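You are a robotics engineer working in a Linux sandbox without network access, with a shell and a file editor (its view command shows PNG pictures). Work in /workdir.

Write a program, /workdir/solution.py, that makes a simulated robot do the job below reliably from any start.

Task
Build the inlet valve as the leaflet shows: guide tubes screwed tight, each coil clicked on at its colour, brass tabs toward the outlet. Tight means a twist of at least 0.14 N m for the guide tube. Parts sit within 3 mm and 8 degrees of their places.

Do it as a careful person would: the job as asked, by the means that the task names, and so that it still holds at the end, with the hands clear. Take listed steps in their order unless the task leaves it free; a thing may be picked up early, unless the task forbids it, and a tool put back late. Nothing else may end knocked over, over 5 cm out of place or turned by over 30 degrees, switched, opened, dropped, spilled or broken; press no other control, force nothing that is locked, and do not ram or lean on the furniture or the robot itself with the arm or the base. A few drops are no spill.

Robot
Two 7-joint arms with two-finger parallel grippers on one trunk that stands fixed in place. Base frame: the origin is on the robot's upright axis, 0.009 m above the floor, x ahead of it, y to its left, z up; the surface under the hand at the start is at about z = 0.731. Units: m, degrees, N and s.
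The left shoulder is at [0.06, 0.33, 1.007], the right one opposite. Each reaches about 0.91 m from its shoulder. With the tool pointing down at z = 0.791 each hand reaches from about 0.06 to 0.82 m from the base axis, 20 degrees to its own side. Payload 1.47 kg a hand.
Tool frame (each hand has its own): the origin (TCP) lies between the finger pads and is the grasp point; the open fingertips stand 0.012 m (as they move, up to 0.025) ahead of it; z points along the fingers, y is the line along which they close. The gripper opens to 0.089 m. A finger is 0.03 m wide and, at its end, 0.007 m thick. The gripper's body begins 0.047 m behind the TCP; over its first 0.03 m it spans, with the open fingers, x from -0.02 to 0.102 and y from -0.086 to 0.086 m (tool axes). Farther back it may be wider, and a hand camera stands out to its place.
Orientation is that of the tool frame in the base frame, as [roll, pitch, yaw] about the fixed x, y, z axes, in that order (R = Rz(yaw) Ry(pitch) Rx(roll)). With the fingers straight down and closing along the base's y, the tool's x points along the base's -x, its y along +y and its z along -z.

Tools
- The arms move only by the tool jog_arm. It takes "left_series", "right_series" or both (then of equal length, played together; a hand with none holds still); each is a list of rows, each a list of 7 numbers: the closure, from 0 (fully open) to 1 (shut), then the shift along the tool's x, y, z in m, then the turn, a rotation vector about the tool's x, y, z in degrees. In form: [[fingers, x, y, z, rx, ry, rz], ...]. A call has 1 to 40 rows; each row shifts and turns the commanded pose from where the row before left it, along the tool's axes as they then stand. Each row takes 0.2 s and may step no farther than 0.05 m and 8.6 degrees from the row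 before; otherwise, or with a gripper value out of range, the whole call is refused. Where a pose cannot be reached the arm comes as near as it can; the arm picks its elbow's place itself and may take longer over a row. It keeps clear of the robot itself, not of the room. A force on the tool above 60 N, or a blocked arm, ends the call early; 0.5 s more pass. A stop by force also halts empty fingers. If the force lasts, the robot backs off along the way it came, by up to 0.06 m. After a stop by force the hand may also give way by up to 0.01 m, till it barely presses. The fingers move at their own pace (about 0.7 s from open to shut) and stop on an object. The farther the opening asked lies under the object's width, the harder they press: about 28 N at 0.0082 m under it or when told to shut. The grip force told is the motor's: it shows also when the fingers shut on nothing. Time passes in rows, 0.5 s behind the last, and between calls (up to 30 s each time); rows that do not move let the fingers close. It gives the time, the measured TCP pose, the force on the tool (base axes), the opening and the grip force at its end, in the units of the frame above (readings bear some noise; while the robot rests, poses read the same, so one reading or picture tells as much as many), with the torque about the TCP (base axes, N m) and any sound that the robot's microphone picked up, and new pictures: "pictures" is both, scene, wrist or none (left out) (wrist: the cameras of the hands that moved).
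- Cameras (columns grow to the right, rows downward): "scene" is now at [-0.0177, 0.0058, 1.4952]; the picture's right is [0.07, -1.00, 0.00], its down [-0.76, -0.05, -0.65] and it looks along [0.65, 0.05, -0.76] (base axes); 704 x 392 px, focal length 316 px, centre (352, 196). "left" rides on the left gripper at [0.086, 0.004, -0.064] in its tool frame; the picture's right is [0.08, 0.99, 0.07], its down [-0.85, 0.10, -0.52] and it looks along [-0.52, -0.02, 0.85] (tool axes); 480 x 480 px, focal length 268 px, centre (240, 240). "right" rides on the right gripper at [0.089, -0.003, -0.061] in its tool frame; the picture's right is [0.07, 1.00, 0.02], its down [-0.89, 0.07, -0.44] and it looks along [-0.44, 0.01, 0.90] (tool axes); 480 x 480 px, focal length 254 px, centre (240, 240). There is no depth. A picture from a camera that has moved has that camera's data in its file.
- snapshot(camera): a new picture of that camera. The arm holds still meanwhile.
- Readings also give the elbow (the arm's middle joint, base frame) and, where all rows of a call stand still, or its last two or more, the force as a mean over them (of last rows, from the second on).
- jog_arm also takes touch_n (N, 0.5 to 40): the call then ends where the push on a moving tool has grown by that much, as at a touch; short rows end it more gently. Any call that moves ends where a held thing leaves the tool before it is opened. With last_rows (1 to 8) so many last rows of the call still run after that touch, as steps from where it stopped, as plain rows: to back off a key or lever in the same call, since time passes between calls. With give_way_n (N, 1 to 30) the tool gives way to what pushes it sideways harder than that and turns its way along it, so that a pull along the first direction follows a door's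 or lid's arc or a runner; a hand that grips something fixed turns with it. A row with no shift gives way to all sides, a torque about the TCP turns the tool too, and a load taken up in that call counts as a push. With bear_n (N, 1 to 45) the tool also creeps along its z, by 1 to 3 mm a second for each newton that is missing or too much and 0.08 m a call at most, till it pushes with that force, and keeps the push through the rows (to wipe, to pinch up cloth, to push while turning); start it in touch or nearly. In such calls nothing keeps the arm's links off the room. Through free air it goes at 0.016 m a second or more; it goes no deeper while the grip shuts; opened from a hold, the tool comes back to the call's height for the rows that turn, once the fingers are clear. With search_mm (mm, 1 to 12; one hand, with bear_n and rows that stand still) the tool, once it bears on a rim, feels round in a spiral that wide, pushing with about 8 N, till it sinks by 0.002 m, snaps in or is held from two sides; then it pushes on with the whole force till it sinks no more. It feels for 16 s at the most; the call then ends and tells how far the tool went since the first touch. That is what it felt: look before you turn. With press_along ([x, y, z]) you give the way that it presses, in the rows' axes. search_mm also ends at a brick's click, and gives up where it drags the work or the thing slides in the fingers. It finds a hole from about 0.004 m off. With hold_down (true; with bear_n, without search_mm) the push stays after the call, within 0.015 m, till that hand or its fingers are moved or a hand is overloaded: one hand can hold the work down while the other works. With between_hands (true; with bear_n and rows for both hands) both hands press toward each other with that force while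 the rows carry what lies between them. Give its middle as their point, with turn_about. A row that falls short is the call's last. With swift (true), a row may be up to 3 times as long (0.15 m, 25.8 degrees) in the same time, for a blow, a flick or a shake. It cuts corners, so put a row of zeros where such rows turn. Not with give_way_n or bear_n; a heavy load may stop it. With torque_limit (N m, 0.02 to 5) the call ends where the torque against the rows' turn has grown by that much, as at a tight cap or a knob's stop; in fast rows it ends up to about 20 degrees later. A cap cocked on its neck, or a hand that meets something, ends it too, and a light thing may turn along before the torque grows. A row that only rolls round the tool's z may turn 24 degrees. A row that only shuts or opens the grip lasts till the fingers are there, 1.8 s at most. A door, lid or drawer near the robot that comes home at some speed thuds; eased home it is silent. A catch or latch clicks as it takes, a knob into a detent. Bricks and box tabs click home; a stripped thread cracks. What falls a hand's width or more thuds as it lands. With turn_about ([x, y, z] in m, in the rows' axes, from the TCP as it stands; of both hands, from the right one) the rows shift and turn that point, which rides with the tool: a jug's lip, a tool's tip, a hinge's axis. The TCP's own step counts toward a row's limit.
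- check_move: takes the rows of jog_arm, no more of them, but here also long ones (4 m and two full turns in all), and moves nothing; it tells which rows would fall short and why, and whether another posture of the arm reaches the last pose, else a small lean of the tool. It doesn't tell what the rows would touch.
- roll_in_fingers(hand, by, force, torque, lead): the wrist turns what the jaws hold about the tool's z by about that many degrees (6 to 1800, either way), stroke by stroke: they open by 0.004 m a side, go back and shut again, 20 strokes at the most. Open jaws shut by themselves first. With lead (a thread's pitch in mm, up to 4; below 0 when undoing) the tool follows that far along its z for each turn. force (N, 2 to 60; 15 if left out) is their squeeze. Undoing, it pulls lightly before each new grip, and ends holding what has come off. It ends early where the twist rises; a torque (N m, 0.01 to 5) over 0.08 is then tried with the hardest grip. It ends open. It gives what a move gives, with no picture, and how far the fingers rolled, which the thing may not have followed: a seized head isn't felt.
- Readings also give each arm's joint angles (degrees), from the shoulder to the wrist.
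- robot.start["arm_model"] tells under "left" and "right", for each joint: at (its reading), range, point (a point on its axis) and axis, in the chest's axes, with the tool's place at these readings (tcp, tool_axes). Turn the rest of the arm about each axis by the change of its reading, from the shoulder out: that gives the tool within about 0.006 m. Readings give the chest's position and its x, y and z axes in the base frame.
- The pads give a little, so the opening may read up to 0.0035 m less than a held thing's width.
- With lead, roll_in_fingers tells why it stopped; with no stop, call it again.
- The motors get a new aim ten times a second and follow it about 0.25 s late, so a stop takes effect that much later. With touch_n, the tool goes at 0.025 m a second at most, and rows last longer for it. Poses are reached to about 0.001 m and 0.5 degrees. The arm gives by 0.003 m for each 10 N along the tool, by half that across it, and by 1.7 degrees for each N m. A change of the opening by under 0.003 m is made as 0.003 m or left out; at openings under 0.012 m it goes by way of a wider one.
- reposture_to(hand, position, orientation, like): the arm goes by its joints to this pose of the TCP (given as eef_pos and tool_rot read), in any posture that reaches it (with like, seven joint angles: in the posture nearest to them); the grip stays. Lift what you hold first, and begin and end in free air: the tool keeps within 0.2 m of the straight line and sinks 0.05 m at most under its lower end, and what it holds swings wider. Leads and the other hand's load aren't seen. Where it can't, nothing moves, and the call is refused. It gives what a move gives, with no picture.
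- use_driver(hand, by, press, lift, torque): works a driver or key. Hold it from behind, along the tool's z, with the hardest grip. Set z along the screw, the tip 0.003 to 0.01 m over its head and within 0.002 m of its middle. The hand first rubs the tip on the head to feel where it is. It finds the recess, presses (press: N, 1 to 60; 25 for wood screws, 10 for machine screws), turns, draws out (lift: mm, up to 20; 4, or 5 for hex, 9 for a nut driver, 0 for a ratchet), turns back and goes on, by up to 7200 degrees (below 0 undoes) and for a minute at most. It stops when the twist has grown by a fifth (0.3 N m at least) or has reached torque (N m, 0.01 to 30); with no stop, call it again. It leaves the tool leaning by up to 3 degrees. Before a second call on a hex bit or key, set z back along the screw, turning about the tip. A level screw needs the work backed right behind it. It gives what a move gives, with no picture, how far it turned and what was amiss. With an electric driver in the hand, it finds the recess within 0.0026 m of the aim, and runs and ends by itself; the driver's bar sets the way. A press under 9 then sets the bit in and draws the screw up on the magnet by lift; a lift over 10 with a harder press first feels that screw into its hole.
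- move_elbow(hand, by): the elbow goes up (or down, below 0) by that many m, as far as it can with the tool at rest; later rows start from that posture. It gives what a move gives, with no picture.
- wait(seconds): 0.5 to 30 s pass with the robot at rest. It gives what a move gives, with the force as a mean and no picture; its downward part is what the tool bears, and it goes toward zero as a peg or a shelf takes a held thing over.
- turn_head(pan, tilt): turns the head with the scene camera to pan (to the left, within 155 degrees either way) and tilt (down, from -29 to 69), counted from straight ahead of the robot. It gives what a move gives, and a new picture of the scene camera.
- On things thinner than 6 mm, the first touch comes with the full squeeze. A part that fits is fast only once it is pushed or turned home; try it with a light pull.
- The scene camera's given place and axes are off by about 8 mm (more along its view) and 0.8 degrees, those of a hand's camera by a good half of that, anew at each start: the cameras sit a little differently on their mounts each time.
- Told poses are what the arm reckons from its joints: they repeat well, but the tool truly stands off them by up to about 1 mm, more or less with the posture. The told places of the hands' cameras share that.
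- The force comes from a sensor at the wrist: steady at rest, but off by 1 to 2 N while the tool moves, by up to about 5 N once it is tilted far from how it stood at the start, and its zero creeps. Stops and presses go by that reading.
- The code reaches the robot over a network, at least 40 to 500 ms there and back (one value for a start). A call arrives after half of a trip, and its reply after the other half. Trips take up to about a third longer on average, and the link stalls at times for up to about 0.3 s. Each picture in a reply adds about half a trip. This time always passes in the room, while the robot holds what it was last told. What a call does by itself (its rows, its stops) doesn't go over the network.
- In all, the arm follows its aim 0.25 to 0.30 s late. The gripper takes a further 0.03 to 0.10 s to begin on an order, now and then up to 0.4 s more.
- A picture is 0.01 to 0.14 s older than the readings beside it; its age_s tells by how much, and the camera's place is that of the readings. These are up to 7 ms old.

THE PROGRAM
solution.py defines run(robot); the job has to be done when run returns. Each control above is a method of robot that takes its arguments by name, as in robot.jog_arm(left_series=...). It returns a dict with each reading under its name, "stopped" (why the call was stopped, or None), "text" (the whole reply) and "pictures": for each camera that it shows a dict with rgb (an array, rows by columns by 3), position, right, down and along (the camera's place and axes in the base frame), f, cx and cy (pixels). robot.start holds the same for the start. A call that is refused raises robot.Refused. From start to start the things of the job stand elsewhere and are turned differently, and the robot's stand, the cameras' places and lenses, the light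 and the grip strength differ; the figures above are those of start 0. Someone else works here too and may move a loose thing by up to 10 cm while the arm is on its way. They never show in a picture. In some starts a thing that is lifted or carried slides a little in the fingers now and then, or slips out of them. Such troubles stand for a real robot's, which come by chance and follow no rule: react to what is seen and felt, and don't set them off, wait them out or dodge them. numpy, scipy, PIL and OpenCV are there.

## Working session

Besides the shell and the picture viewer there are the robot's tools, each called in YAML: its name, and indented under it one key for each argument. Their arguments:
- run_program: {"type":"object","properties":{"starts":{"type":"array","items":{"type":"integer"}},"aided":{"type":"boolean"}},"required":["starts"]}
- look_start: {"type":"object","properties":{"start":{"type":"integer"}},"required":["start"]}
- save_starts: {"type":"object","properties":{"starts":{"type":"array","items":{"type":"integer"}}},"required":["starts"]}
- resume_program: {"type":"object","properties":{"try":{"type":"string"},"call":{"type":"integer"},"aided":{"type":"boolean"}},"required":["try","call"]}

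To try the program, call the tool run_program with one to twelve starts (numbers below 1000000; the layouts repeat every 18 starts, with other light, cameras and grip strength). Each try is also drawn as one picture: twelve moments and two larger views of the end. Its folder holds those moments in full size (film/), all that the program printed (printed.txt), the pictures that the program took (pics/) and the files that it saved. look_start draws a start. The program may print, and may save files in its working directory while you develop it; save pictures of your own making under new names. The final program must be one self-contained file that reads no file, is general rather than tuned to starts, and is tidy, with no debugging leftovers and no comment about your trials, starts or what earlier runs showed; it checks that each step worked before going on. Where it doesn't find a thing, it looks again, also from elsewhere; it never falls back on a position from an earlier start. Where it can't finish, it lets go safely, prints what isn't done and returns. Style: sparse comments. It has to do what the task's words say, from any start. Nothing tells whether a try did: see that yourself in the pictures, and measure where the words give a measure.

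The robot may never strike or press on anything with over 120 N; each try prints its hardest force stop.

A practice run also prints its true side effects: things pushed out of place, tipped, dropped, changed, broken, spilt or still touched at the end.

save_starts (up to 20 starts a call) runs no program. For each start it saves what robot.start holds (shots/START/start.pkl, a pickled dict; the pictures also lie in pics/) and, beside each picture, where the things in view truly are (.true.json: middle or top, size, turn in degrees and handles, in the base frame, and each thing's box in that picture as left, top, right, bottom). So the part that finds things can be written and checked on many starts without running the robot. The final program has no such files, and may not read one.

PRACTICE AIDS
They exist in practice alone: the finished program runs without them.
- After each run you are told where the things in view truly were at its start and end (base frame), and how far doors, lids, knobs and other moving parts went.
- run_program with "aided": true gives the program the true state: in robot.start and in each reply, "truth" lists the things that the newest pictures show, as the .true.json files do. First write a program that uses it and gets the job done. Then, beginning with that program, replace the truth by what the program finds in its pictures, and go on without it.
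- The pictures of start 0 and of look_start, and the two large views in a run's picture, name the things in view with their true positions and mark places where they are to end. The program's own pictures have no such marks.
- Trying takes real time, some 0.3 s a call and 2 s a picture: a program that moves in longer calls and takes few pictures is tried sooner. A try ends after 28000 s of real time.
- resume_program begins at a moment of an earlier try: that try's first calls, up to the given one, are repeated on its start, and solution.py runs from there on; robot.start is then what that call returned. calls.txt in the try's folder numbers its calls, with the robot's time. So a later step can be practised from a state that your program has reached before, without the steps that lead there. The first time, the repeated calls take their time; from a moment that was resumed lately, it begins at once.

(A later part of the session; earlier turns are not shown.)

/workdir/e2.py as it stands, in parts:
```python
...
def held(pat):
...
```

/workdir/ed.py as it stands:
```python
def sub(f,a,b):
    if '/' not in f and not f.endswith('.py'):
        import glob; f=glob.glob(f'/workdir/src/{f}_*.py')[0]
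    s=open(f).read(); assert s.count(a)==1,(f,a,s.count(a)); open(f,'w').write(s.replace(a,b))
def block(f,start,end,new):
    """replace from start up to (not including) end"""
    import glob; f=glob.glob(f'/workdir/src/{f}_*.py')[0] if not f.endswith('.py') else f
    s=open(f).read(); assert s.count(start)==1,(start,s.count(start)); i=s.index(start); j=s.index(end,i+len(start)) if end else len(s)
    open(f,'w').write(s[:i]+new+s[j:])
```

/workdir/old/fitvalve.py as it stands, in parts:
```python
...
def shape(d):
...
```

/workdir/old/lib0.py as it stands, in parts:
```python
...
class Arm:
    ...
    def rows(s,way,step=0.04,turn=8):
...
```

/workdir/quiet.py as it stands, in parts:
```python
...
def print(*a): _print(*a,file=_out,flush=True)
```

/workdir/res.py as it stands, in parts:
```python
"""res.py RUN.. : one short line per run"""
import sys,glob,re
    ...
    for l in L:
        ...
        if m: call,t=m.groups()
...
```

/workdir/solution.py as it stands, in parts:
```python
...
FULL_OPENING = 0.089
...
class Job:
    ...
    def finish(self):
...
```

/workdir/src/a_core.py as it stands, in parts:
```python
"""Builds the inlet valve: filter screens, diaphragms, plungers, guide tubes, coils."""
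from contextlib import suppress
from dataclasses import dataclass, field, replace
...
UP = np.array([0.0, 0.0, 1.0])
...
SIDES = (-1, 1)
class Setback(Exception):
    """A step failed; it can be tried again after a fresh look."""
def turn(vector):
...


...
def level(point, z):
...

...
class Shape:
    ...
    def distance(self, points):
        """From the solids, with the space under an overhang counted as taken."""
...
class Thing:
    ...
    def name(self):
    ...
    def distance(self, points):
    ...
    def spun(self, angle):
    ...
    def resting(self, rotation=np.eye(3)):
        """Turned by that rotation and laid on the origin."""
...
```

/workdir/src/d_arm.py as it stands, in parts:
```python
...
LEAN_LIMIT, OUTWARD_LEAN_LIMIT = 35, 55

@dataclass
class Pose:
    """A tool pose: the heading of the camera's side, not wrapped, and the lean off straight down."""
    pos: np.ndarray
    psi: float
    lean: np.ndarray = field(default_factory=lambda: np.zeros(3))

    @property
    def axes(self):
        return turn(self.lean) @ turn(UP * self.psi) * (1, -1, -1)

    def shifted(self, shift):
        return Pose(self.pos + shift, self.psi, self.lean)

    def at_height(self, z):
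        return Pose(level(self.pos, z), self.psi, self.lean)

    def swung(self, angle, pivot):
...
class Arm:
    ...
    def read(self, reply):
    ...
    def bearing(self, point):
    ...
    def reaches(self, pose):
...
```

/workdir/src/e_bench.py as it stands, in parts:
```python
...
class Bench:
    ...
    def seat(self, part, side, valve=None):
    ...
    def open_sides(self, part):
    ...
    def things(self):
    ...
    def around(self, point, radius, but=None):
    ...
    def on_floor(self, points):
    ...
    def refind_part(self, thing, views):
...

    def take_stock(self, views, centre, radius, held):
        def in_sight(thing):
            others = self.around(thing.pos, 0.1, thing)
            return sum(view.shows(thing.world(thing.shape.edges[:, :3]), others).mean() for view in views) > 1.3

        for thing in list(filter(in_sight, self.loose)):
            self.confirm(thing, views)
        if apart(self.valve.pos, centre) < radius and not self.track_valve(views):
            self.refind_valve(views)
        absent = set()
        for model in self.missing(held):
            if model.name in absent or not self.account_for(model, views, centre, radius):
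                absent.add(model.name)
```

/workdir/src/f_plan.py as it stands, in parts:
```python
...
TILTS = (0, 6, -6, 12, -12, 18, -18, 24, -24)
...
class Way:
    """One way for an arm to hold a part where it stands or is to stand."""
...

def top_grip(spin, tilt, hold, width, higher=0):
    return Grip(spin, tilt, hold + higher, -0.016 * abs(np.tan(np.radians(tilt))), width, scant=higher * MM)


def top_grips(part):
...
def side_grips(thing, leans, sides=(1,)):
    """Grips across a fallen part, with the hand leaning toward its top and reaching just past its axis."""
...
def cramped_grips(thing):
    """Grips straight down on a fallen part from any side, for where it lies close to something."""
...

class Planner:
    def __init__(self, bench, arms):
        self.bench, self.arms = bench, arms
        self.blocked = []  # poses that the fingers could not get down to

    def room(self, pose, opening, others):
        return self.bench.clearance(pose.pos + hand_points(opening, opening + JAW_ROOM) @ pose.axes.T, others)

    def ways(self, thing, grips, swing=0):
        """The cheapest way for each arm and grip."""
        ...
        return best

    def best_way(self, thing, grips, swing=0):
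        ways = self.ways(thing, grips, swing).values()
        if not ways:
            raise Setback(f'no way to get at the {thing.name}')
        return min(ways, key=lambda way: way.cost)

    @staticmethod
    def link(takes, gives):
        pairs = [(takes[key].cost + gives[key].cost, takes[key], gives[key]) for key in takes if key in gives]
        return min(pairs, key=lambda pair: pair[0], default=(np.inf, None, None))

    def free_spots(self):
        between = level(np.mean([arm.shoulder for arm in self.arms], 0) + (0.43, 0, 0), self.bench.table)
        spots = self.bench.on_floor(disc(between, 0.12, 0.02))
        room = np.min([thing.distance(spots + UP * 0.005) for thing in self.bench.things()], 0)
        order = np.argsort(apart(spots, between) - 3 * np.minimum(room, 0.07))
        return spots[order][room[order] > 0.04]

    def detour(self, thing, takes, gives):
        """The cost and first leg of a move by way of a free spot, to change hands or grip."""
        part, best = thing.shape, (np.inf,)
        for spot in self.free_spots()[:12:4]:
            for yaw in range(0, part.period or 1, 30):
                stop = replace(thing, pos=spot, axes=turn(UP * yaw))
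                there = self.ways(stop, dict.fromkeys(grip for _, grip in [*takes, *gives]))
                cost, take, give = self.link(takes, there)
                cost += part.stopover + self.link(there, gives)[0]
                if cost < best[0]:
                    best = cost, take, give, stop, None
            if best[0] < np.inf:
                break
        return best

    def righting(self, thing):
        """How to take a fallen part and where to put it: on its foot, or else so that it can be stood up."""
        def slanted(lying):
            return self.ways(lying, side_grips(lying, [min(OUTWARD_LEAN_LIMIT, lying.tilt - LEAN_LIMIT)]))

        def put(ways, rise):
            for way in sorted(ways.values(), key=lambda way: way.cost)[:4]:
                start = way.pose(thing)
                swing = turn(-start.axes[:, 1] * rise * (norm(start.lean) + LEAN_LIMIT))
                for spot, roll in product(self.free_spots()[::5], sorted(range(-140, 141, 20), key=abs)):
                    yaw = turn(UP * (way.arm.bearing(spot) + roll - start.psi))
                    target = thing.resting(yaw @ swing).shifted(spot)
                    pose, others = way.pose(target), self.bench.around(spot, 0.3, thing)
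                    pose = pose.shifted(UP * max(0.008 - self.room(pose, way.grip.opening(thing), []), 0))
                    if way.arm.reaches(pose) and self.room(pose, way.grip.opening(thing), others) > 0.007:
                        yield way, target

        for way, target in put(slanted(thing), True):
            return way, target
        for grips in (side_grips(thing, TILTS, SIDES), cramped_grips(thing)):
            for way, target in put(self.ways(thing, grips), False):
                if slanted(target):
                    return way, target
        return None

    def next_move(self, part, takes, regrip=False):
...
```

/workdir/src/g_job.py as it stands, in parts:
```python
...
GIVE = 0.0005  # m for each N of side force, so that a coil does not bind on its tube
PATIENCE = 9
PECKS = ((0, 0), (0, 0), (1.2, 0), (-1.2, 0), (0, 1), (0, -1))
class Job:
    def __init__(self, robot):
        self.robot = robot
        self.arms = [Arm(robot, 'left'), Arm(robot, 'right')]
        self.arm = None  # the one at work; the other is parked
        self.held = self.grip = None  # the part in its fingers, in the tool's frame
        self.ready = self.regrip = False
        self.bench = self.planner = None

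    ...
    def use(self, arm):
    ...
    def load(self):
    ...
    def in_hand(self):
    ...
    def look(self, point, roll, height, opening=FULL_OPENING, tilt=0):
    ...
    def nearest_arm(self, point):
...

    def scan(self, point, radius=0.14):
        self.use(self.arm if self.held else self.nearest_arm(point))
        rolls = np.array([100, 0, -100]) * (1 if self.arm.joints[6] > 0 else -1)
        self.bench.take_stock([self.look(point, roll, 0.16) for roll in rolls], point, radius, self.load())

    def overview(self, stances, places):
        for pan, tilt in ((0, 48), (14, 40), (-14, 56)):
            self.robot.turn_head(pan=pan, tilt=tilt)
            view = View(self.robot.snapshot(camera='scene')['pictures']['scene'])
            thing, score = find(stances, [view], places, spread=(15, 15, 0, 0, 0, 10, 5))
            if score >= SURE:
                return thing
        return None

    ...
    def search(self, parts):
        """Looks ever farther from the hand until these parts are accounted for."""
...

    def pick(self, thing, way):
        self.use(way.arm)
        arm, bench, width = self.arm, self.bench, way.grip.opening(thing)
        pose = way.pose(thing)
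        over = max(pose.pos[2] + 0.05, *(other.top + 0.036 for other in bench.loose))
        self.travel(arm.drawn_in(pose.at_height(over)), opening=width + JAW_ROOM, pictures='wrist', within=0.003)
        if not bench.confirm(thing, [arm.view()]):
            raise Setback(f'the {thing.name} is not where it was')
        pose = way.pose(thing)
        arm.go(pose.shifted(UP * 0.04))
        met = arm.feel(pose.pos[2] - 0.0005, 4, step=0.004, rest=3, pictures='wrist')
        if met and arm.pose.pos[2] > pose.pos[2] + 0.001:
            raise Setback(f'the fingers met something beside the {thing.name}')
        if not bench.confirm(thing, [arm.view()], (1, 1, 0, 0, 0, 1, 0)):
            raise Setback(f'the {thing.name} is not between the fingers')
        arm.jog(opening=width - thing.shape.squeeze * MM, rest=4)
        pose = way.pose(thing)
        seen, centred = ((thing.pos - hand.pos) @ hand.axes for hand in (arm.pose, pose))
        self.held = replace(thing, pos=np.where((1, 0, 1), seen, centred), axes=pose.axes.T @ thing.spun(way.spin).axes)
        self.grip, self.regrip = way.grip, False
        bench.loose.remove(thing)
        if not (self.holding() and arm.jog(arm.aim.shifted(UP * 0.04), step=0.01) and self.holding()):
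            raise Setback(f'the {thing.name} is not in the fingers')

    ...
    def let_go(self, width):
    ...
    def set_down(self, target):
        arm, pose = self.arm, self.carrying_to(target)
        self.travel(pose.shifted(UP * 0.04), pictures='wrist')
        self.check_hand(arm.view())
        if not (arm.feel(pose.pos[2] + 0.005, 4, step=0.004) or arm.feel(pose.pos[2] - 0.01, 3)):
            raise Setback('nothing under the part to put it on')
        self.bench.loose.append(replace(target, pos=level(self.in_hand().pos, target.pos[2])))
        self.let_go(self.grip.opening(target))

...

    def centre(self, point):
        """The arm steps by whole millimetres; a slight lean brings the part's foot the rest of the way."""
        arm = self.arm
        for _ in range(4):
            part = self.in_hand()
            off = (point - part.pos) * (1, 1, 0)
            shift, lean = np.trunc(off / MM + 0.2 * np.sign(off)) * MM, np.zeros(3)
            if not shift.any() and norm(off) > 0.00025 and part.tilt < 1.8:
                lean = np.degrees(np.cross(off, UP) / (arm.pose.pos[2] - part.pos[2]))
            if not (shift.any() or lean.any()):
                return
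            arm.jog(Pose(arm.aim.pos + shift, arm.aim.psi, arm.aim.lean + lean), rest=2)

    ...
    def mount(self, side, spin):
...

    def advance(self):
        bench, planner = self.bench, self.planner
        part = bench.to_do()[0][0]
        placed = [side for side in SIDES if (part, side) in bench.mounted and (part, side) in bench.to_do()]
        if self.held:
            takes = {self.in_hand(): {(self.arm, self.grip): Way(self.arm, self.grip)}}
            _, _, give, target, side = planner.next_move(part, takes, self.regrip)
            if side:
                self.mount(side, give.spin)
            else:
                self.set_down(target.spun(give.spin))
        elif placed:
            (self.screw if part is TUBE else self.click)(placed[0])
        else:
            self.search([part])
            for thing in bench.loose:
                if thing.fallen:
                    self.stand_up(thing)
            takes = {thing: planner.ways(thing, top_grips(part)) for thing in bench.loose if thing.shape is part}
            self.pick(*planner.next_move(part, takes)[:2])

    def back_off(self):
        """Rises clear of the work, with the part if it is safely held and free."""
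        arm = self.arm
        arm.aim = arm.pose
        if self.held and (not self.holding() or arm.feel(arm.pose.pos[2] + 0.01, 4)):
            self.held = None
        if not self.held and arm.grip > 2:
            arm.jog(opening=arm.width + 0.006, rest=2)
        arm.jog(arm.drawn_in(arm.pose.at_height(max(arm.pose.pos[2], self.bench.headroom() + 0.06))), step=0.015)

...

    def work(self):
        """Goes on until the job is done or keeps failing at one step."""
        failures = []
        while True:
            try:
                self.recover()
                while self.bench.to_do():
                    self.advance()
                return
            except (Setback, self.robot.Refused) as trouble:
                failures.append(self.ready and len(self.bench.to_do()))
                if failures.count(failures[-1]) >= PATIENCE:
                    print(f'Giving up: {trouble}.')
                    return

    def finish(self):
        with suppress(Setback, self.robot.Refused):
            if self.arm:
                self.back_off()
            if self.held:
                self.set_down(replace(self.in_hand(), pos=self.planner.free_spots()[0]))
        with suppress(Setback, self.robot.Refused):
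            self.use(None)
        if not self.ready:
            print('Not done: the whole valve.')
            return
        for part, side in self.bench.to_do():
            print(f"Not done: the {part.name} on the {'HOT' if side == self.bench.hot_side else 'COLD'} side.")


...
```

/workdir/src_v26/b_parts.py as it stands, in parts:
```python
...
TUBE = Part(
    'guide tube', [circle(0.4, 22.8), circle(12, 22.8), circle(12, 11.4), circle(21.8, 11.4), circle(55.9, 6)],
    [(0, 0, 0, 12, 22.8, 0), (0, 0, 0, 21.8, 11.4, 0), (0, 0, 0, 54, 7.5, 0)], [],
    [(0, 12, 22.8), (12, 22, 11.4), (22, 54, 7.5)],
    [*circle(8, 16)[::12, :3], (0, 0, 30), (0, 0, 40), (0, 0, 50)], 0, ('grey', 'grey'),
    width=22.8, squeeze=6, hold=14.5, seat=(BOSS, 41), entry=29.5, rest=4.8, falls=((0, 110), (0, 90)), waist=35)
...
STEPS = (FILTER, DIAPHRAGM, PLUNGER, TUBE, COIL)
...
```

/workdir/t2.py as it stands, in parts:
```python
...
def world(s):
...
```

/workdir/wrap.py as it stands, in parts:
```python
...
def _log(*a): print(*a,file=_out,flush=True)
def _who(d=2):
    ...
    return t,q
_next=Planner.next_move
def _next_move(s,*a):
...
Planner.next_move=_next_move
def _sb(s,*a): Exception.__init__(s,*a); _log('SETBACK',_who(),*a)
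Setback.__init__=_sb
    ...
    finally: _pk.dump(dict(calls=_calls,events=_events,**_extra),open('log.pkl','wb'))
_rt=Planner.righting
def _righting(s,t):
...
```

```bash
cd /workdir && cat > p3.py <<'E'
from ed import *
sub('f','''def top_grip(spin, tilt''','''@dataclass
class Move:
    thing: Thing = None
    take: Way = None
    target: Thing = None
    spin: float = 0  # of the target, as in a way
    cost: float = np.inf
    side: int = 0  # of the valve, if the target is a seat

    def __bool__(self):
        return self.thing is not None

    def __lt__(self, other):
        return self.cost < other.cost


def top_grip(spin, tilt''')
block('f','    @staticmethod\n    def link','    def free_spots','')
sub('f','''class Planner:''','''def link(thing, takes, target, gives):
    """The cheapest move that keeps one arm and grip."""
    return min((Move(thing, takes[key], target, gives[key].spin, takes[key].cost + gives[key].cost)
                for key in takes if key in gives), default=Move())


class Planner:''')
block('f','    def detour(self',None,'''    def detour(self, thing, takes, gives):
        """The first leg of a move by way of a free spot, to change hands or grip."""
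        best = Move()
        for spot in self.free_spots()[:12:4]:
            for yaw in range(0, thing.shape.period or 1, 30):
                stop = replace(thing, pos=spot, axes=turn(UP * yaw))
                there = self.ways(stop, dict.fromkeys(grip for _, grip in [*takes, *gives]))
                move = link(thing, takes, stop, there)
                move.cost += thing.shape.stopover + link(stop, there, None, gives).cost
                best = min(best, move)
            if best:
                break
        return best

    def clearing(self, thing):
        """Sets another part aside that is in the way of this one."""
        for other in sorted(self.bench.loose, key=lambda other: other.distance(thing.middle)):
            if other is not thing and other.shape in STEPS and other.distance(thing.middle) < 0.05:
                takes = self.ways(other, top_grips(other.shape))
                if move := self.detour(other, takes, takes):
                    return move
        raise Setback(f'no way to get at the {thing.name}')

    def righting(self, thing):
        """Puts a fallen part on its foot, or else lays it so that it can be stood up."""
        def slanted(lying):
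            return self.ways(lying, side_grips(lying, [min(OUTWARD_LEAN_LIMIT, lying.tilt - LEAN_LIMIT)]))

        def moves(ways, rise):
            for way in sorted(ways.values(), key=lambda way: way.cost)[:4]:
                start, opening = way.pose(thing), way.grip.opening(thing)
                swing = turn(-start.axes[:, 1] * rise * (norm(start.lean) + LEAN_LIMIT))
                for spot, roll in product(self.free_spots()[::5], sorted(range(-140, 141, 20), key=abs)):
                    yaw = turn(UP * (way.arm.bearing(spot) + roll - start.psi))
                    target = thing.resting(yaw @ swing).shifted(spot)
                    pose, others = way.pose(target), self.bench.around(spot, 0.3, thing)
                    pose = pose.shifted(UP * max(0.008 - self.room(pose, opening, []), 0))
                    if way.arm.reaches(pose) and self.room(pose, opening, others) > 0.007:
                        yield Move(thing, way, target, way.spin)

        for move in moves(slanted(thing), True):
            return move
        for grips in (side_grips(thing, TILTS, SIDES), cramped_grips(thing)):
            for move in moves(self.ways(thing, grips), False):
                if slanted(move.target):
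                    return move
        return self.clearing(thing)

    def seating(self, part, takes, regrip=False):
        """The next move toward a seat, with an eye on the part that is left for the other seat."""
        seats = {side: self.bench.seat(part, side) for side in self.bench.open_sides(part)}
        gives = {side: self.ways(seats[side], top_grips(part)) for side in seats}
        moves = {(thing, side): replace(link(thing, takes[thing], seats[side], gives[side]), side=side)
                 for thing, side in product(takes, seats) if thing.colour == seats[side].colour}

        def total(pair):
            rest = [move.cost for (thing, side), move in moves.items() if thing is not pair[0] and side != pair[1]]
            return 1.01 * min(moves[pair].cost, 30) + min([30, *rest])

        for thing, side in sorted(moves, key=total):
            move = Move() if regrip else moves[thing, side]
            if move.cost > part.stopover + 2:
                move = min(move, self.detour(thing, takes[thing], gives[side]))
            if move:
                return move
        for thing in takes:
            if thing in self.bench.loose:
                return self.clearing(thing)
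        raise Setback(f'no {part.name} can be brought to its seat')
''')
sub('a',"from contextlib import suppress","from collections import Counter\nfrom contextlib import suppress")
sub('g',"PATIENCE = 9","PATIENCE = 45")
sub('g',"""        self.held = self.grip = None  # the part in its fingers, in the tool's frame
""","""        self.held = None  # the part in its fingers, in the tool's frame
        self.grip = self.move = None
""")
block('g',"    def scan(self","    def overview","""    def views_of(self, point):
        self.use(self.arm if self.held else self.nearest_arm(point))
        rolls = np.array([100, 0, -100]) * (1 if self.arm.joints[6] > 0 else -1)
        return [self.look(point, roll, 0.16) for roll in rolls]

    def scan(self, point):
        self.bench.take_stock(self.views_of(point), point, self.load())

""")
sub('g',"""            raise Setback(f'the fingers met something beside the {thing.name}')
""","""            self.planner.blocked.append(pose)
            bench.loose.remove(thing)
            raise Setback(f'the fingers met something beside the {thing.name}')
""")
block('g',"        self.bench.loose.append(replace(target, pos=level","    def centre","""        target = replace(target, pos=level(self.in_hand().pos, target.pos[2]))
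        self.let_go(self.grip.opening(target))
        if abs(self.grip.tilt) < LEAN_LIMIT - 1:
            self.bench.loose.append(target)
        else:
            self.scan(target.middle)

""")
block('g',"    def advance(self):","    def back_off","""    def fetch(self, part):
        bench, planner = self.bench, self.planner
        self.search([part])
        fallen = [thing for thing in bench.loose if thing.fallen]
        if fallen and (thing := bench.refind_part(fallen[0], self.views_of(fallen[0].middle))).fallen:
            self.move = planner.righting(thing)
        else:
            takes = {thing: planner.ways(thing, top_grips(part)) for thing in bench.loose if thing.shape is part}
            self.move = planner.seating(part, takes)
        self.pick(self.move.thing, self.move.take)

    def deliver(self):
        if self.move.side:
            takes = {self.in_hand(): {(self.arm, self.grip): Way(self.arm, self.grip)}}
            self.move = self.planner.seating(self.held.shape, takes, self.regrip)
        if self.move.side:
            self.mount(self.move.side, self.move.spin)
        else:
            self.set_down(self.move.target.spun(self.move.spin))

    def advance(self):
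        to_do = self.bench.to_do()
        part, placed = to_do[0][0], [side for _, side in set(to_do) & set(self.bench.mounted)]
        if self.held:
            self.deliver()
        elif placed:
            (self.screw if part is TUBE else self.click)(placed[0])
        else:
            self.fetch(part)

""")
block('g',"    def work(self):","    def finish","""    def work(self):
        \"\"\"Goes on until the job is done or one step keeps failing.\"\"\"
        effort, trouble = Counter(), None
        while not self.ready or self.bench.to_do():
            step = self.ready and len(self.bench.to_do())
            effort[step] += 3 if trouble else 1
            if effort[step] > PATIENCE:
                print(f"Giving up: {trouble or 'the work does not get on'}.")
                return
            try:
                (self.advance if self.ready and not trouble else self.recover)()
                trouble = None
            except (Setback, self.robot.Refused) as error:
                trouble = error

""")
sub('e',"def take_stock(self, views, centre, radius, held):","def take_stock(self, views, centre, held, radius=0.14):")
s=open('wrap.py').read()
i=s.index('_next=Planner.next_move'); j=s.index('def _sb(')
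s=s[:i]+'''def _logged(name):
    f=getattr(Planner,name)
    def _plan(s,*a):
        t0=_time.process_time(); m=f(s,*a); w=m.take; P=w.pose(m.thing); Q=replace(w,spin=m.spin).pose(m.target)
        _log('PLAN',{'righting':'RIGHT','clearing':'RIGHT CLEAR'}.get(name,''),m.thing.name,w.arm.name,'side',m.side,f'tilt {w.grip.tilt:.0f} scant {w.grip.scant*1000:.0f} cost {m.cost:.1f} lean {norm(P.lean):.0f}@{w.arm.roll(P):.0f} > {norm(Q.lean):.0f}@{w.arm.roll(Q):.0f} ptilt {m.thing.tilt:.0f}>{m.target.tilt:.0f} {_time.process_time()-t0:.1f}s')
        return m
    setattr(Planner,name,_plan)
for _n in('seating','righting','clearing'): _logged(_n)
'''+s[j:]
s=s[:s.index('_rt=Planner.righting')]
open('wrap.py','w').write(s)
E
python3 p3.py; cat t2.py; python3 --version
```

```text
from dev import *
import summ
class R: pass
SH={'filter screen':FILTER,'diaphragm':DIAPHRAGM,'plunger':PLUNGER,'guide tube':TUBE,'red coil':COIL,'blue coil':COIL,'white parts tray':TRAY,'beige parts tray':TRAY}
def world(s):
    T=[]
    for k in (s,s+18,s+36,s+54,s+72,s+90):
        if os.path.exists(f'shots/{k}'):
            for t in summ.things(k):
                if not any(o['name']==t['name'] and apart(np.array(o['centre']),np.array(t['centre']))<0.02 for o in T): T.append(t)
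    V=[t for t in T if 'body' in t['name']][0]; z=V['size'][0]/0.17
    b=Bench(Thing(VALVE,level(V['centre'],V['foot_top_z'][0]),turn(UP*V['yaw']),z)); b.hot_side=-1
    for t in T:
        if t['name'] in SH:
            sh=SH[t['name']]; th=Thing(sh,level(t['centre'],b.table+(0.004 if sh is not TRAY else 0)),turn(UP*t['yaw']),z,t['name'].split()[0] if sh is COIL else getattr(sh,'colours',[''])[0])
            if sh is COIL: th.pos=th.world((0,-7.5,0))
            b.loose.append(th)
    r=R(); r.start=pickle.load(open(f'shots/{s}/start.pkl','rb'))
    return b,Planner(b,[Arm(r,'left'),Arm(r,'right')])
if __name__=='__main__':
  for s in range(18):
    b,p=world(s); out=[]; t0=time.time()
    for part in STEPS:
        for _ in range(5):
            th=[t for t in b.loose if t.shape is part]
            if not th: break
            try: t,take,give,target,side=p.next_move(part,{t:p.ways(t,top_grips(part)) for t in th})
            except Setback as e: out.append('FAIL '+part.name); break
            out.append(f"{part.name[0]}{take.arm.name[0].upper()}{'*' if not side else ''}{take.grip.tilt or ''}{'^' if take.grip.hold>part.hold else ''}({take.cost:.0f},{give.cost:.0f})")
            b.loose.remove(t)
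            if side: b.mounted.append((part,side))
            else: b.loose.append(target)
    print(s,' '.join(out),round(time.time()-t0))
Python 3.13.15
```

```bash
cd /workdir && cat > p4.py <<'E'
from ed import *
sub('g',"""        if abs(self.grip.tilt) < LEAN_LIMIT - 1:
            self.bench.loose.append(target)
        else:
            self.scan(target.middle)
""","""        if self.move.thing.fallen:
            self.scan(target.middle)
        else:
            self.bench.loose.append(target)
""")
sub('g',"""    def pick(self, thing, way):
        self.use(way.arm)
""","""    def pick(self, move):
        thing, way = move.thing, move.take
        self.use(way.arm)
""")
sub('g',"self.grip, self.regrip = way.grip, False","self.move, self.grip, self.regrip = move, way.grip, False")
sub('g',"""            self.move = planner.righting(thing)
""","""            self.pick(planner.righting(thing))
""")
sub('g',"""            self.move = planner.seating(part, takes)
        self.pick(self.move.thing, self.move.take)
""","""            self.pick(planner.seating(part, takes))
""")
s=open('t2.py').read()
s=s[:s.index("if __name__")]+'''if __name__=='__main__':
  rng=np.random.default_rng(int(sys.argv[1])); shake=int(sys.argv[1])>0
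  for s in range(18):
    b,p=world(s); out=[]; t0=time.time()
    for part in STEPS:
        for t in [t for t in b.loose if t.shape is part and shake]:
            for _ in range(200):
                q=b.on_floor(t.pos+turn(UP*rng.uniform(0,360))@(rng.uniform(.03,.1),0,0)); n=replace(t,pos=q)
                if np.ptp(b.on_floor(n.world(part.corners))[:,2])<1e-4 and abs(q[2]-t.pos[2])<0.002 and all(o.distance(n.world(part.corners)+UP*0.001).min()>0.002 for o in b.things() if o is not t): t.pos=q; break
        for _ in range(8):
            th=[t for t in b.loose if t.shape is part]
            if not th: break
            try: m=p.seating(part,{t:p.ways(t,top_grips(part)) for t in th})
            except Setback as e: out.append(f'FAIL {part.name} {[(t.pos*1000).round()[:2] for t in th]}'); break
            out.append(f"{'CLEAR' if m.thing.shape is not part else ''}{m.thing.shape.name[0]}{m.take.arm.name[0].upper()}{'*' if not m.side else ''}{m.take.grip.tilt or ''}{'^' if m.take.grip.scant else ''}"+(f'({m.cost:.0f})' if m.cost>12 else ''))
            b.loose.remove(m.thing)
            if m.side: b.mounted.append((part,m.side))
            else: b.loose.append(m.target)
        else: out.append('LOOP')
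    print(s,' '.join(out),round(time.time()-t0),flush=True)
'''
open('t2.py','w').write(s)
E
python3 p4.py; (timeout 500 python3 t2.py 0 > o0.txt 2>&1 & timeout 500 python3 t2.py 1 > o1.txt 2>&1; wait); cut -c1-160 o0.txt o1.txt
```

```text
0 fR fL dL dR pL pR gR gL cR6 cL* cR 13
1 fL fR dR dL6 pL pR gL gR cR* cL cL*(12) cR 13
2 fL fR dR dL pL pR gR gL cR cL 8
3 fR fL dR dL* dR pR pL12(12) gR gL* gR cR cL* cR 8
4 fR fL dR dL6 pR pL6 gR gL6 cR12(13) cL* cR 8
5 fL fR dR dL pR pL gR gL cR cL* cL 12
6 fL fR dL dL^ pL pL gL gR6 cL cR6 11
7 fL fR dR dL6 pR pL6 gR gL6 cR cR12 9
8 fR fL dL dR pL pR gL gR cL cR 9
9 fL dL dR12 pL gL gR12 cL cR* cL 6
10 fR fL dR dL pR pL gL gR cR cL 8
11 fR fL dL dR^ pR pL gR gL cR cL6 10
12 fR fL dR dL pR pL gL gR cR cL 9
13 fR fL dR dL6 pR pL6 gR gL6 cL6 cR*-12(23) cR 7
14 fR fL-6(16) dL dR pL pR gR gL cL cR 13
15 fL fR* fL dL dL pR24(19) gL gR* gL cL cR* cL 7
16 fL fR* fL dL dL^ pL pL6 gL gL18(16) cL cR*12(19) cL 8
17 fL fR dR dL pL pR gR gL cR cL 8
0 fR fL^ dL^ dR pR pL gR gL cL cR6 10
1 fL fR dL dR6^ pL pR gL gR cR* cL cL*(12) cR 12
2 fL CLEARpR*12^(51) fR dR dL pR pL gR gL cR cL 13
3 fL CLEARpR*(45) fR dR^ dL* dR pR pL12(12) gR gL* gR cR cL* cR 11
4 fR fL dR dL6 pR pL6 gR gL6 cR12(13) cL* cR 8
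5 fL fR dL dR^ pR pL gR gL cR cL* cL 10
6 fL fR dL dR6 pL pR6 gL gR6 cL cR6 8
7 fR CLEARpR*12^(54) fL dR dL6 pR pR gR gR cR cR6 14
8 fR fL dL dR pL pR gL gR cL cR 11
9 fL dL dR12 pL gL gR12 cL cR* cL 8
10 fR fL dR dL pR pL gR gL cR cL 8
11 fR fL dR dL pR pL gR gL cR cL6 9
12 fR fL-24(25) dR dL pR pL gR gL cR cL 10
13 fR fL dR dL6 pR pL6 gR gL6 cL6 cR*-12(23) cR 9
14 fR fL-6(16) dL dR pL pR gR gL cL cR 11
15 fL fR*-24(32) fL dL dL6 pL6 gL gR* gL cL cR* cL 9
16 fL fR* fL dL dL pL pL18(16) gL gL24(19) cL cR*6(14) cL 8
17 fR fL24(26) dL dR pL pR gR gL cR cL 9
```

```bash
cd /workdir && cat > test_drop.py <<'E'
def run(robot):
    job = Job(robot)
    real = robot.jog_arm
    rng = np.random.default_rng(int(robot.start['left_eef_pos'][0] * 1e6) + int(robot.start['pictures']['scene']['rgb'].sum()))
    plan = {p: int(rng.integers(0, 2)) for p in STEPS}
    def _jog_arm(**kw):
        key = [k for k in kw if k.endswith('series')][0]; rows = kw[key]
        if job.held and 'insert' in _who() and len(rows) > 9 and kw.get('pictures'):
            plan[job.held.shape] -= 1
            if plan[job.held.shape] == -1:
                k = int(rng.integers(0, len(rows) - 5)); w = job.grip.opening(job.held) + 0.012
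                _log('PLAN TEST', job.held.name, k, len(rows) - 4)
                for r in rows[k:]: r[0] = 1 - w / FULL_OPENING
                r = real(**{key: rows[:k + 2]}); job.arm.opening = w
                return dict(r, stopped='dropped for the test')
        return real(**kw)
    robot.jog_arm = _jog_arm
    job.work()
    job.finish()
E
cat src/*.py wrap.py > solution.py && python3 -c "import solution"
```

```text
(no output)
```

run_program:
  starts: [142,143,144,145,146,147,148,149,150,151,152,153]

```text
start 142: the program ran to its end; ended at 952 s after 294 calls; force stops 0; side effects: none; picture: runs/027_start142/film.png
truly, at the start (base frame, m): inlet valve body middle [0.67, 0.185, 0.771], turned -52.0 degrees; diaphragm middle [0.592, 0.438, 0.761], turned 75.0 degrees; plunger middle [0.595, 0.394, 0.765], turned 56.0 degrees; filter screen middle [0.611, 0.354, 0.763], turned -116.0 degrees; diaphragm middle [0.666, 0.014, 0.761], turned -155.0 degrees; plunger middle [0.691, -0.052, 0.765], turned 71.0 degrees; filter screen middle [0.666, -0.132, 0.763], turned 69.0 degrees; guide tube middle [0.645, 0.48, 0.779], turned -3.0 degrees; red coil middle [0.76, -0.097, 0.766], turned 99.0 degrees; guide tube middle [0.756, -0.036, 0.779], turned -48.0 degrees; blue coil middle [0.69, 0.42, 0.766], turned 143.0 degrees; beige parts tray middle [0.722, -0.069, 0.754], turned -89.0 degrees
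truly, at the end (base frame, m): inlet valve body middle [0.671, 0.184, 0.771], turned -53.0 degrees; filter screen middle [0.666, 0.131, 0.784], turned 127.0 degrees; filter screen middle [0.618, 0.194, 0.784], turned -53.0 degrees; guide tube middle [0.665, 0.229, 0.817], turned 10.0 degrees; red coil middle [0.671, 0.233, 0.826], turned -53.0 degrees; guide tube middle [0.712, 0.166, 0.817], turned 13.0 degrees; blue coil middle [0.718, 0.17, 0.826], turned -53.0 degrees; white parts tray middle [0.648, 0.43, 0.754], turned -58.0 degrees; beige parts tray middle [0.722, -0.069, 0.754], turned -89.0 degrees

start 143: the program ran to its end; ended at 970 s after 294 calls; force stops 0; side effects: none; picture: runs/027_start143/film.png
truly, at the start (base frame, m): inlet valve body middle [0.57, 0.037, 0.761], turned -38.0 degrees; diaphragm middle [0.554, 0.363, 0.751], turned -43.0 degrees; plunger middle [0.575, 0.273, 0.756], turned -96.0 degrees; filter screen middle [0.575, 0.243, 0.754], turned 163.0 degrees; diaphragm middle [0.593, -0.215, 0.751], turned 66.0 degrees; plunger middle [0.548, -0.263, 0.756], turned -147.0 degrees; filter screen middle [0.533, -0.309, 0.754], turned -136.0 degrees; guide tube middle [0.635, 0.333, 0.77], turned 108.0 degrees; red coil middle [0.64, 0.24, 0.757], turned 173.0 degrees; guide tube middle [0.644, -0.229, 0.77], turned -78.0 degrees; blue coil middle [0.614, -0.338, 0.757], turned -5.0 degrees; white parts tray middle [0.607, 0.292, 0.744], turned -84.0 degrees; beige parts tray middle [0.606, -0.264, 0.744], turned -116.0 degrees; valve leaflet middle [0.858, 0.002, 0.861], turned -92.0 degrees
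truly, at the end (base frame, m): inlet valve body middle [0.57, 0.037, 0.761], turned -38.0 degrees; filter screen middle [0.579, -0.019, 0.776], turned 142.0 degrees; filter screen middle [0.515, 0.033, 0.776], turned 142.0 degrees; guide tube middle [0.552, 0.08, 0.809], turned -77.0 degrees; red coil middle [0.557, 0.087, 0.819], turned -38.0 degrees; guide tube middle [0.616, 0.03, 0.809], turned 141.0 degrees; blue coil middle [0.621, 0.036, 0.819], turned -39.0 degrees; white parts tray middle [0.607, 0.292, 0.744], turned -84.0 degrees; beige parts tray middle [0.605, -0.264, 0.744], turned -116.0 degrees

start 144: the program ran to its end; ended at 971 s after 270 calls; force stops 0; side effects: none; picture: runs/027_start144/film.png
truly, at the start (base frame, m): inlet valve body middle [0.606, 0.064, 0.755], turned -100.0 degrees; diaphragm middle [0.627, 0.433, 0.745], turned -179.0 degrees; plunger middle [0.582, 0.373, 0.749], turned 21.0 degrees; filter screen middle [0.615, 0.307, 0.747], turned 84.0 degrees; diaphragm middle [0.592, -0.145, 0.745], turned -34.0 degrees; plunger middle [0.563, -0.2, 0.749], turned 34.0 degrees; filter screen middle [0.577, -0.257, 0.747], turned 93.0 degrees; guide tube middle [0.69, 0.415, 0.764], turned -147.0 degrees; red coil middle [0.69, -0.238, 0.75], turned -148.0 degrees; guide tube middle [0.642, -0.132, 0.764], turned 168.0 degrees; blue coil middle [0.707, 0.323, 0.75], turned 119.0 degrees; white parts tray middle [0.648, 0.382, 0.738], turned -90.0 degrees; beige parts tray middle [0.637, -0.182, 0.738], turned -79.0 degrees
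truly, at the end (base frame, m): inlet valve body middle [0.606, 0.064, 0.755], turned -100.0 degrees; filter screen middle [0.563, 0.03, 0.769], turned -100.0 degrees; filter screen middle [0.576, 0.11, 0.769], turned 81.0 degrees; guide tube middle [0.636, 0.1, 0.802], turned -172.0 degrees; red coil middle [0.643, 0.099, 0.812], turned -100.0 degrees; guide tube middle [0.622, 0.02, 0.802], turned -173.0 degrees; blue coil middle [0.629, 0.019, 0.812], turned -100.0 degrees; white parts tray middle [0.648, 0.382, 0.738], turned -90.0 degrees; beige parts tray middle [0.637, -0.182, 0.738], turned -79.0 degrees

start 145: the program ran to its end; ended at 976 s after 269 calls; force stops 0; side effects: none; picture: runs/027_start145/film.png
truly, at the start (base frame, m): inlet valve body middle [0.642, -0.012, 0.761], turned -35.0 degrees; diaphragm middle [0.535, 0.324, 0.751], turned -53.0 degrees; plunger middle [0.561, 0.227, 0.755], turned -106.0 degrees; filter screen middle [0.562, 0.178, 0.753], turned 147.0 degrees; diaphragm middle [0.597, -0.253, 0.751], turned -115.0 degrees; plunger middle [0.627, -0.306, 0.755], turned 171.0 degrees; filter screen middle [0.607, -0.377, 0.753], turned 1.0 degrees; guide tube middle [0.648, 0.286, 0.77], turned -101.0 degrees; red coil middle [0.703, -0.355, 0.756], turned 102.0 degrees; guide tube middle [0.682, -0.265, 0.77], turned -130.0 degrees; blue coil middle [0.627, 0.194, 0.756], turned 121.0 degrees; beige parts tray middle [0.658, -0.306, 0.744], turned -84.0 degrees; white parts tray middle [0.59, 0.246, 0.744], turned -86.0 degrees
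truly, at the end (base frame, m): inlet valve body middle [0.641, -0.013, 0.761], turned -35.0 degrees; guide tube middle [0.622, 0.029, 0.808], turned 16.0 degrees; red coil middle [0.626, 0.035, 0.817], turned -34.0 degrees; guide tube middle [0.687, -0.017, 0.808], turned 52.0 degrees; blue coil middle [0.691, -0.011, 0.817], turned -34.0 degrees; white parts tray middle [0.59, 0.247, 0.744], turned -86.0 degrees; beige parts tray middle [0.658, -0.306, 0.744], turned -84.0 degrees

start 146: the program ran to its end; ended at 1024 s after 268 calls; force stops 0; side effects: none; picture: runs/027_start146/film.png
truly, at the start (base frame, m): inlet valve body middle [0.611, -0.004, 0.762], turned -75.0 degrees; diaphragm middle [0.527, 0.355, 0.753], turned 122.0 degrees; plunger middle [0.525, 0.284, 0.757], turned 107.0 degrees; filter screen middle [0.51, 0.247, 0.755], turned -26.0 degrees; diaphragm middle [0.539, -0.204, 0.753], turned 64.0 degrees; plunger middle [0.531, -0.264, 0.757], turned -15.0 degrees; filter screen middle [0.541, -0.304, 0.755], turned -47.0 degrees; guide tube middle [0.623, 0.331, 0.77], turned 33.0 degrees; red coil middle [0.626, -0.283, 0.758], turned -146.0 degrees; guide tube middle [0.597, -0.211, 0.77], turned -78.0 degrees; blue coil middle [0.61, 0.241, 0.758], turned -12.0 degrees; beige parts tray middle [0.576, -0.249, 0.747], turned -96.0 degrees; white parts tray middle [0.582, 0.297, 0.747], turned -94.0 degrees
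truly, at the end (base frame, m): inlet valve body middle [0.611, -0.004, 0.762], turned -75.0 degrees; filter screen middle [0.588, -0.048, 0.775], turned -76.0 degrees; filter screen middle [0.57, 0.023, 0.775], turned 105.0 degrees; guide tube middle [0.64, -0.034, 0.804], turned -65.0 degrees; red coil middle [0.629, 0.038, 0.813], turned -76.0 degrees; guide tube middle [0.622, 0.036, 0.804], turned -135.0 degrees; blue coil middle [0.647, -0.032, 0.813], turned -76.0 degrees; white parts tray middle [0.582, 0.297, 0.747], turned -94.0 degrees; beige parts tray middle [0.576, -0.249, 0.747], turned -96.0 degrees

start 147: the program did not end by itself; ended at 459 s after 106 calls; force stops 0; side effects: iv screen0 is still touched; picture: runs/027_start147/film.png
truly, at the start (base frame, m): inlet valve body middle [0.682, -0.101, 0.764], turned -96.0 degrees; diaphragm middle [0.668, 0.244, 0.754], turned 121.0 degrees; plunger middle [0.638, 0.202, 0.759], turned -70.0 degrees; filter screen middle [0.658, 0.127, 0.757], turned 153.0 degrees; diaphragm middle [0.623, -0.329, 0.754], turned -64.0 degrees; plunger middle [0.646, -0.419, 0.759], turned 28.0 degrees; filter screen middle [0.666, -0.461, 0.757], turned 172.0 degrees; guide tube middle [0.73, 0.253, 0.773], turned 79.0 degrees; red coil middle [0.737, -0.398, 0.76], turned -51.0 degrees; guide tube middle [0.667, -0.288, 0.773], turned 56.0 degrees; blue coil middle [0.746, 0.171, 0.76], turned -157.0 degrees; white parts tray middle [0.704, 0.202, 0.748], turned -97.0 degrees; beige parts tray middle [0.678, -0.368, 0.748], turned -49.0 degrees
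truly, at the end (base frame, m): inlet valve body middle [0.682, -0.101, 0.764], turned -96.0 degrees; diaphragm middle [0.668, 0.244, 0.754], turned 121.0 degrees; filter screen middle [0.642, -0.135, 0.778], turned -96.0 degrees; diaphragm middle [0.623, -0.329, 0.754], turned -64.0 degrees; filter screen middle [0.65, -0.058, 0.778], turned -96.0 degrees; guide tube middle [0.73, 0.253, 0.773], turned 79.0 degrees; red coil middle [0.737, -0.398, 0.76], turned -51.0 degrees; guide tube middle [0.667, -0.288, 0.773], turned 56.0 degrees; blue coil middle [0.746, 0.171, 0.76], turned -157.0 degrees; beige parts tray middle [0.678, -0.368, 0.748], turned -49.0 degrees; white parts tray middle [0.704, 0.202, 0.748], turned -97.0 degrees; valve leaflet middle [0.972, -0.125, 0.872], turned -97.0 degrees

start 148: the program ran to its end; ended at 1258 s after 346 calls; force stops 0; side effects: none; picture: runs/027_start148/film.png
truly, at the start (base frame, m): inlet valve body middle [0.687, -0.02, 0.758], turned -105.0 degrees; diaphragm middle [0.696, 0.389, 0.748], turned 101.0 degrees; filter screen middle [0.648, 0.239, 0.75], turned 136.0 degrees; diaphragm middle [0.663, -0.244, 0.748], turned 160.0 degrees; plunger middle [0.654, -0.316, 0.752], turned 126.0 degrees; filter screen middle [0.665, -0.357, 0.75], turned -157.0 degrees; guide tube middle [0.78, 0.343, 0.767], turned 138.0 degrees; red coil middle [0.728, -0.349, 0.753], turned -43.0 degrees; guide tube middle [0.749, -0.256, 0.767], turned -140.0 degrees; blue coil middle [0.717, 0.252, 0.753], turned 55.0 degrees; beige parts tray middle [0.7, -0.317, 0.741], turned -91.0 degrees
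truly, at the end (base frame, m): inlet valve body middle [0.687, -0.02, 0.758], turned -106.0 degrees; filter screen middle [0.662, 0.029, 0.772], turned 75.0 degrees; filter screen middle [0.641, -0.048, 0.772], turned -105.0 degrees; guide tube middle [0.72, 0.013, 0.805], turned 160.0 degrees; red coil middle [0.727, 0.011, 0.814], turned -105.0 degrees; guide tube middle [0.698, -0.064, 0.805], turned -62.0 degrees; blue coil middle [0.706, -0.067, 0.814], turned -105.0 degrees; beige parts tray middle [0.7, -0.317, 0.741], turned -91.0 degrees; white parts tray middle [0.721, 0.299, 0.741], turned -113.0 degrees

start 149: the program ran to its end; ended at 928 s after 288 calls; force stops 0; side effects: none; picture: runs/027_start149/film.png
truly, at the start (base frame, m): inlet valve body middle [0.636, 0.025, 0.758], turned -107.0 degrees; diaphragm middle [0.603, 0.295, 0.748], turned 166.0 degrees; plunger middle [0.581, 0.272, 0.752], turned -164.0 degrees; filter screen middle [0.578, 0.21, 0.75], turned -25.0 degrees; diaphragm middle [0.587, -0.186, 0.748], turned -33.0 degrees; plunger middle [0.58, -0.234, 0.752], turned -50.0 degrees; filter screen middle [0.604, -0.299, 0.75], turned 91.0 degrees; guide tube middle [0.677, 0.283, 0.767], turned 118.0 degrees; red coil middle [0.675, 0.195, 0.753], turned 62.0 degrees; guide tube middle [0.663, -0.173, 0.767], turned -121.0 degrees; blue coil middle [0.658, -0.299, 0.753], turned 29.0 degrees; beige parts tray middle [0.63, -0.25, 0.741], turned -86.0 degrees; white parts tray middle [0.64, 0.255, 0.741], turned -87.0 degrees; valve leaflet middle [0.934, -0.044, 0.865], turned -86.0 degrees
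truly, at the end (base frame, m): inlet valve body middle [0.635, 0.025, 0.758], turned -107.0 degrees; filter screen middle [0.589, -0.002, 0.772], turned -107.0 degrees; filter screen middle [0.612, 0.075, 0.772], turned 73.0 degrees; guide tube middle [0.669, 0.057, 0.804], turned -97.0 degrees; red coil middle [0.676, 0.054, 0.814], turned -107.0 degrees; guide tube middle [0.645, -0.02, 0.804], turned 53.0 degrees; blue coil middle [0.652, -0.022, 0.814], turned -106.0 degrees; beige parts tray middle [0.63, -0.25, 0.741], turned -86.0 degrees; white parts tray middle [0.64, 0.254, 0.741], turned -87.0 degrees

start 150: the simulator could not run this start; take another

start 151: the program ran to its end; ended at 1026 s after 300 calls; force stops 0; side effects: none; picture: runs/027_start151/film.png
truly, at the start (base frame, m): inlet valve body middle [0.638, -0.129, 0.755], turned -65.0 degrees; diaphragm middle [0.563, 0.218, 0.745], turned -17.0 degrees; plunger middle [0.566, 0.164, 0.75], turned 164.0 degrees; filter screen middle [0.592, 0.117, 0.748], turned 132.0 degrees; diaphragm middle [0.534, -0.302, 0.745], turned 31.0 degrees; plunger middle [0.527, -0.371, 0.75], turned 134.0 degrees; filter screen middle [0.524, -0.398, 0.748], turned -130.0 degrees; guide tube middle [0.647, 0.198, 0.764], turned 155.0 degrees; red coil middle [0.641, -0.395, 0.751], turned 140.0 degrees; guide tube middle [0.642, -0.322, 0.764], turned 62.0 degrees; blue coil middle [0.672, 0.103, 0.751], turned -64.0 degrees; beige parts tray middle [0.588, -0.352, 0.739], turned -97.0 degrees; white parts tray middle [0.627, 0.165, 0.739], turned -87.0 degrees
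truly, at the end (base frame, m): inlet valve body middle [0.637, -0.129, 0.755], turned -65.0 degrees; guide tube middle [0.674, -0.155, 0.801], turned -175.0 degrees; red coil middle [0.648, -0.081, 0.81], turned -65.0 degrees; guide tube middle [0.641, -0.085, 0.801], turned 173.0 degrees; blue coil middle [0.681, -0.152, 0.81], turned -65.0 degrees; beige parts tray middle [0.588, -0.352, 0.739], turned -97.0 degrees; white parts tray middle [0.627, 0.165, 0.739], turned -87.0 degrees

start 152: the program ran to its end; ended at 1214 s after 324 calls; force stops 0; side effects: none; picture: runs/027_start152/film.png
truly, at the start (base frame, m): inlet valve body middle [0.614, 0.133, 0.763], turned -108.0 degrees; diaphragm middle [0.478, 0.423, 0.753], turned -61.0 degrees; plunger middle [0.528, 0.344, 0.757], turned 169.0 degrees; filter screen middle [0.526, 0.316, 0.755], turned 133.0 degrees; diaphragm middle [0.602, -0.14, 0.753], turned -12.0 degrees; plunger middle [0.563, -0.193, 0.757], turned 101.0 degrees; filter screen middle [0.523, -0.229, 0.755], turned 63.0 degrees; guide tube middle [0.585, 0.448, 0.772], turned -111.0 degrees; red coil middle [0.63, 0.375, 0.758], turned 131.0 degrees; guide tube middle [0.674, -0.207, 0.772], turned 124.0 degrees; blue coil middle [0.63, -0.262, 0.758], turned 111.0 degrees; white parts tray middle [0.567, 0.39, 0.746], turned -63.0 degrees; beige parts tray middle [0.611, -0.212, 0.746], turned -128.0 degrees
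truly, at the end (base frame, m): inlet valve body middle [0.614, 0.133, 0.763], turned -108.0 degrees; filter screen middle [0.591, 0.184, 0.778], turned 71.0 degrees; filter screen middle [0.565, 0.105, 0.778], turned 72.0 degrees; guide tube middle [0.649, 0.165, 0.811], turned -163.0 degrees; red coil middle [0.656, 0.162, 0.821], turned -113.0 degrees; guide tube middle [0.623, 0.087, 0.811], turned 132.0 degrees; blue coil middle [0.631, 0.084, 0.821], turned -108.0 degrees; white parts tray middle [0.567, 0.39, 0.746], turned -63.0 degrees; beige parts tray middle [0.611, -0.212, 0.746], turned -128.0 degrees

start 153: the program ran to its end; ended at 1236 s after 346 calls; force stops 0; side effects: none; picture: runs/027_start153/film.png
truly, at the start (base frame, m): inlet valve body middle [0.653, 0.105, 0.765], turned -82.0 degrees; diaphragm middle [0.607, 0.415, 0.756], turned 158.0 degrees; plunger middle [0.61, 0.381, 0.76], turned 169.0 degrees; filter screen middle [0.609, 0.323, 0.758], turned 143.0 degrees; diaphragm middle [0.591, -0.178, 0.756], turned -34.0 degrees; plunger middle [0.588, -0.245, 0.76], turned 28.0 degrees; filter screen middle [0.585, -0.296, 0.758], turned 133.0 degrees; guide tube middle [0.701, 0.413, 0.774], turned 100.0 degrees; red coil middle [0.697, 0.315, 0.761], turned 170.0 degrees; guide tube middle [0.695, -0.222, 0.774], turned -162.0 degrees; blue coil middle [0.636, -0.294, 0.761], turned 77.0 degrees
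truly, at the end (base frame, m): inlet valve body middle [0.653, 0.105, 0.765], turned -82.0 degrees; filter screen middle [0.623, 0.062, 0.779], turned 99.0 degrees; filter screen middle [0.613, 0.138, 0.779], turned 98.0 degrees; guide tube middle [0.68, 0.071, 0.81], turned -89.0 degrees; red coil middle [0.676, 0.147, 0.819], turned -82.0 degrees; guide tube middle [0.669, 0.146, 0.81], turned 73.0 degrees; blue coil middle [0.687, 0.072, 0.819], turned -82.0 degrees; white parts tray middle [0.649, 0.366, 0.749], turned -94.0 degrees; beige parts tray middle [0.635, -0.24, 0.749], turned -106.0 degrees
```

```bash
cd /workdir; ls runs | grep ^027; ls runs/027_start147 runs/027_start150; python3 res.py 27 2>&1 | cut -c1-600; tail -5 runs/027_start147/out.txt | cut -c1-200; cat runs/027_start147/printed.txt | tail -5 | cut -c1-300; tail -3 runs/027_start147/calls.txt | cut -c1-200; free -m
```

```text
027_start142
027_start143
027_start144
027_start145
027_start146
027_start147
027_start148
027_start149
027_start150
027_start151
027_start152
027_start153
runs/027_start147:
calls.txt
film
film.png
out.txt
pics
printed.txt
solution.py

runs/027_start150:
out.txt
pics
printed.txt
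solution.py
027_start142 952.0 13:reach | 15:reach | 22:reach | 294:END []
027_start143 969.7 13:reach | 15:reach | 21:reach | 23:reach | 90:PECK black diaphragm [-0.2 0.7 14.0]  | 97:PECK black diaphragm [0.3 -0.0 13.3]  | 182:reach | 231:reach | 294:END []
027_start144 971.0 13:reach | 15:reach | 21:reach | 23:reach | 122:PECK grey guide tube [0.4 -0.7 18.3]  | 164:reach | 166:fetch.pick the grey guide tube is not where it was | 219:reach | 270:END []
027_start145 975.5 13:reach | 20:reach | 22:reach | 43:fetch.pick the green filter screen is not where it was | 269:END []
027_start146 1023.3 13:reach | 15:reach | 21:reach | 23:reach | 33:fetch.pick the green filter screen is not where it was | 268:END []
027_start147 458.5 14:reach | 20:reach | 50:deliver.set_down.go the held thing left the tool | 70:reach | 72:reach
027_start148 1257.9 12:reach | 21:reach | 24:reach | 117:fetch.pick the grey guide tube is not where it was | 346:END []
027_start149 927.7 13:reach | 19:reach | 21:reach | 288:END []
027_start150 193.6 14:reach | 21:reach
027_start151 1025.8 12:reach | 15:reach | 21:reach | 23:reach | 113:reach | 163:reach | 222:reach | 266:deliver.check_off the coil does not sit right | 300:END []
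027_start152 1213.8 14:reach | 20:reach | 50:deliver.insert.go the held thing left the tool | 69:reach | 73:reach | 75:reach | 112:PECK black diaphragm [0.2 -0.2 17.4]  | 255:SLID red coil 5.0  | 280:fetch.pick the blue coil is not in the fingers | 289:fetch.pick the blue coil is not in the fingers | 324:END []
027_start153 1236.3 13:reach | 15:reach | 22:reach | 56:fetch.pick the green filter screen is not between the fingers | 294:deliver.insert.go the held thing left the tool | 302:reach | 320:reach | 346:END []
102 r deliver.insert.go 450.4 [643.0 -133.9 814.9] j [2 40 21 89 -16 55 -56] F [0.1 -0.4 0.3] Tz 0.01 w 3.8 26.3
103 r deliver.insert.centre 451.9 [641.1 -135.2 814.8] j [2 39 21 90 -16 54 -56] F [0.1 -0.5 0.3] Tz 0.0 w 3.8 25.4
104 r deliver.insert.centre 453.3 [642.3 -135.2 814.5] j [2 40 21 89 -16 55 -56] F [0.1 -0.4 0.2] Tz 0.0 w 3.8 25.4
105 r deliver.insert.centre 454.8 [642.5 -135.2 814.6] j [2 40 21 89 -16 55 -57] F [0.1 -0.4 0.1] Tz 0.0 w 3.8 25.6
106 r deliver.insert.feel 458.5 [642.9 -135.2 802.3] j [2 41 21 89 -16 54 -56] F [0.2 -0.4 0.9] Tz 0.0 w 3.8 26.0 stopped in row 13 (right hand): FORCE as
104 453.3 s jog_arm
105 454.8 s jog_arm
106 458.5 s jog_arm
               total        used        free      shared  buff/cache   available
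Mem:            3984         296        3773          13          77        3688
Swap:              0           0           0
```

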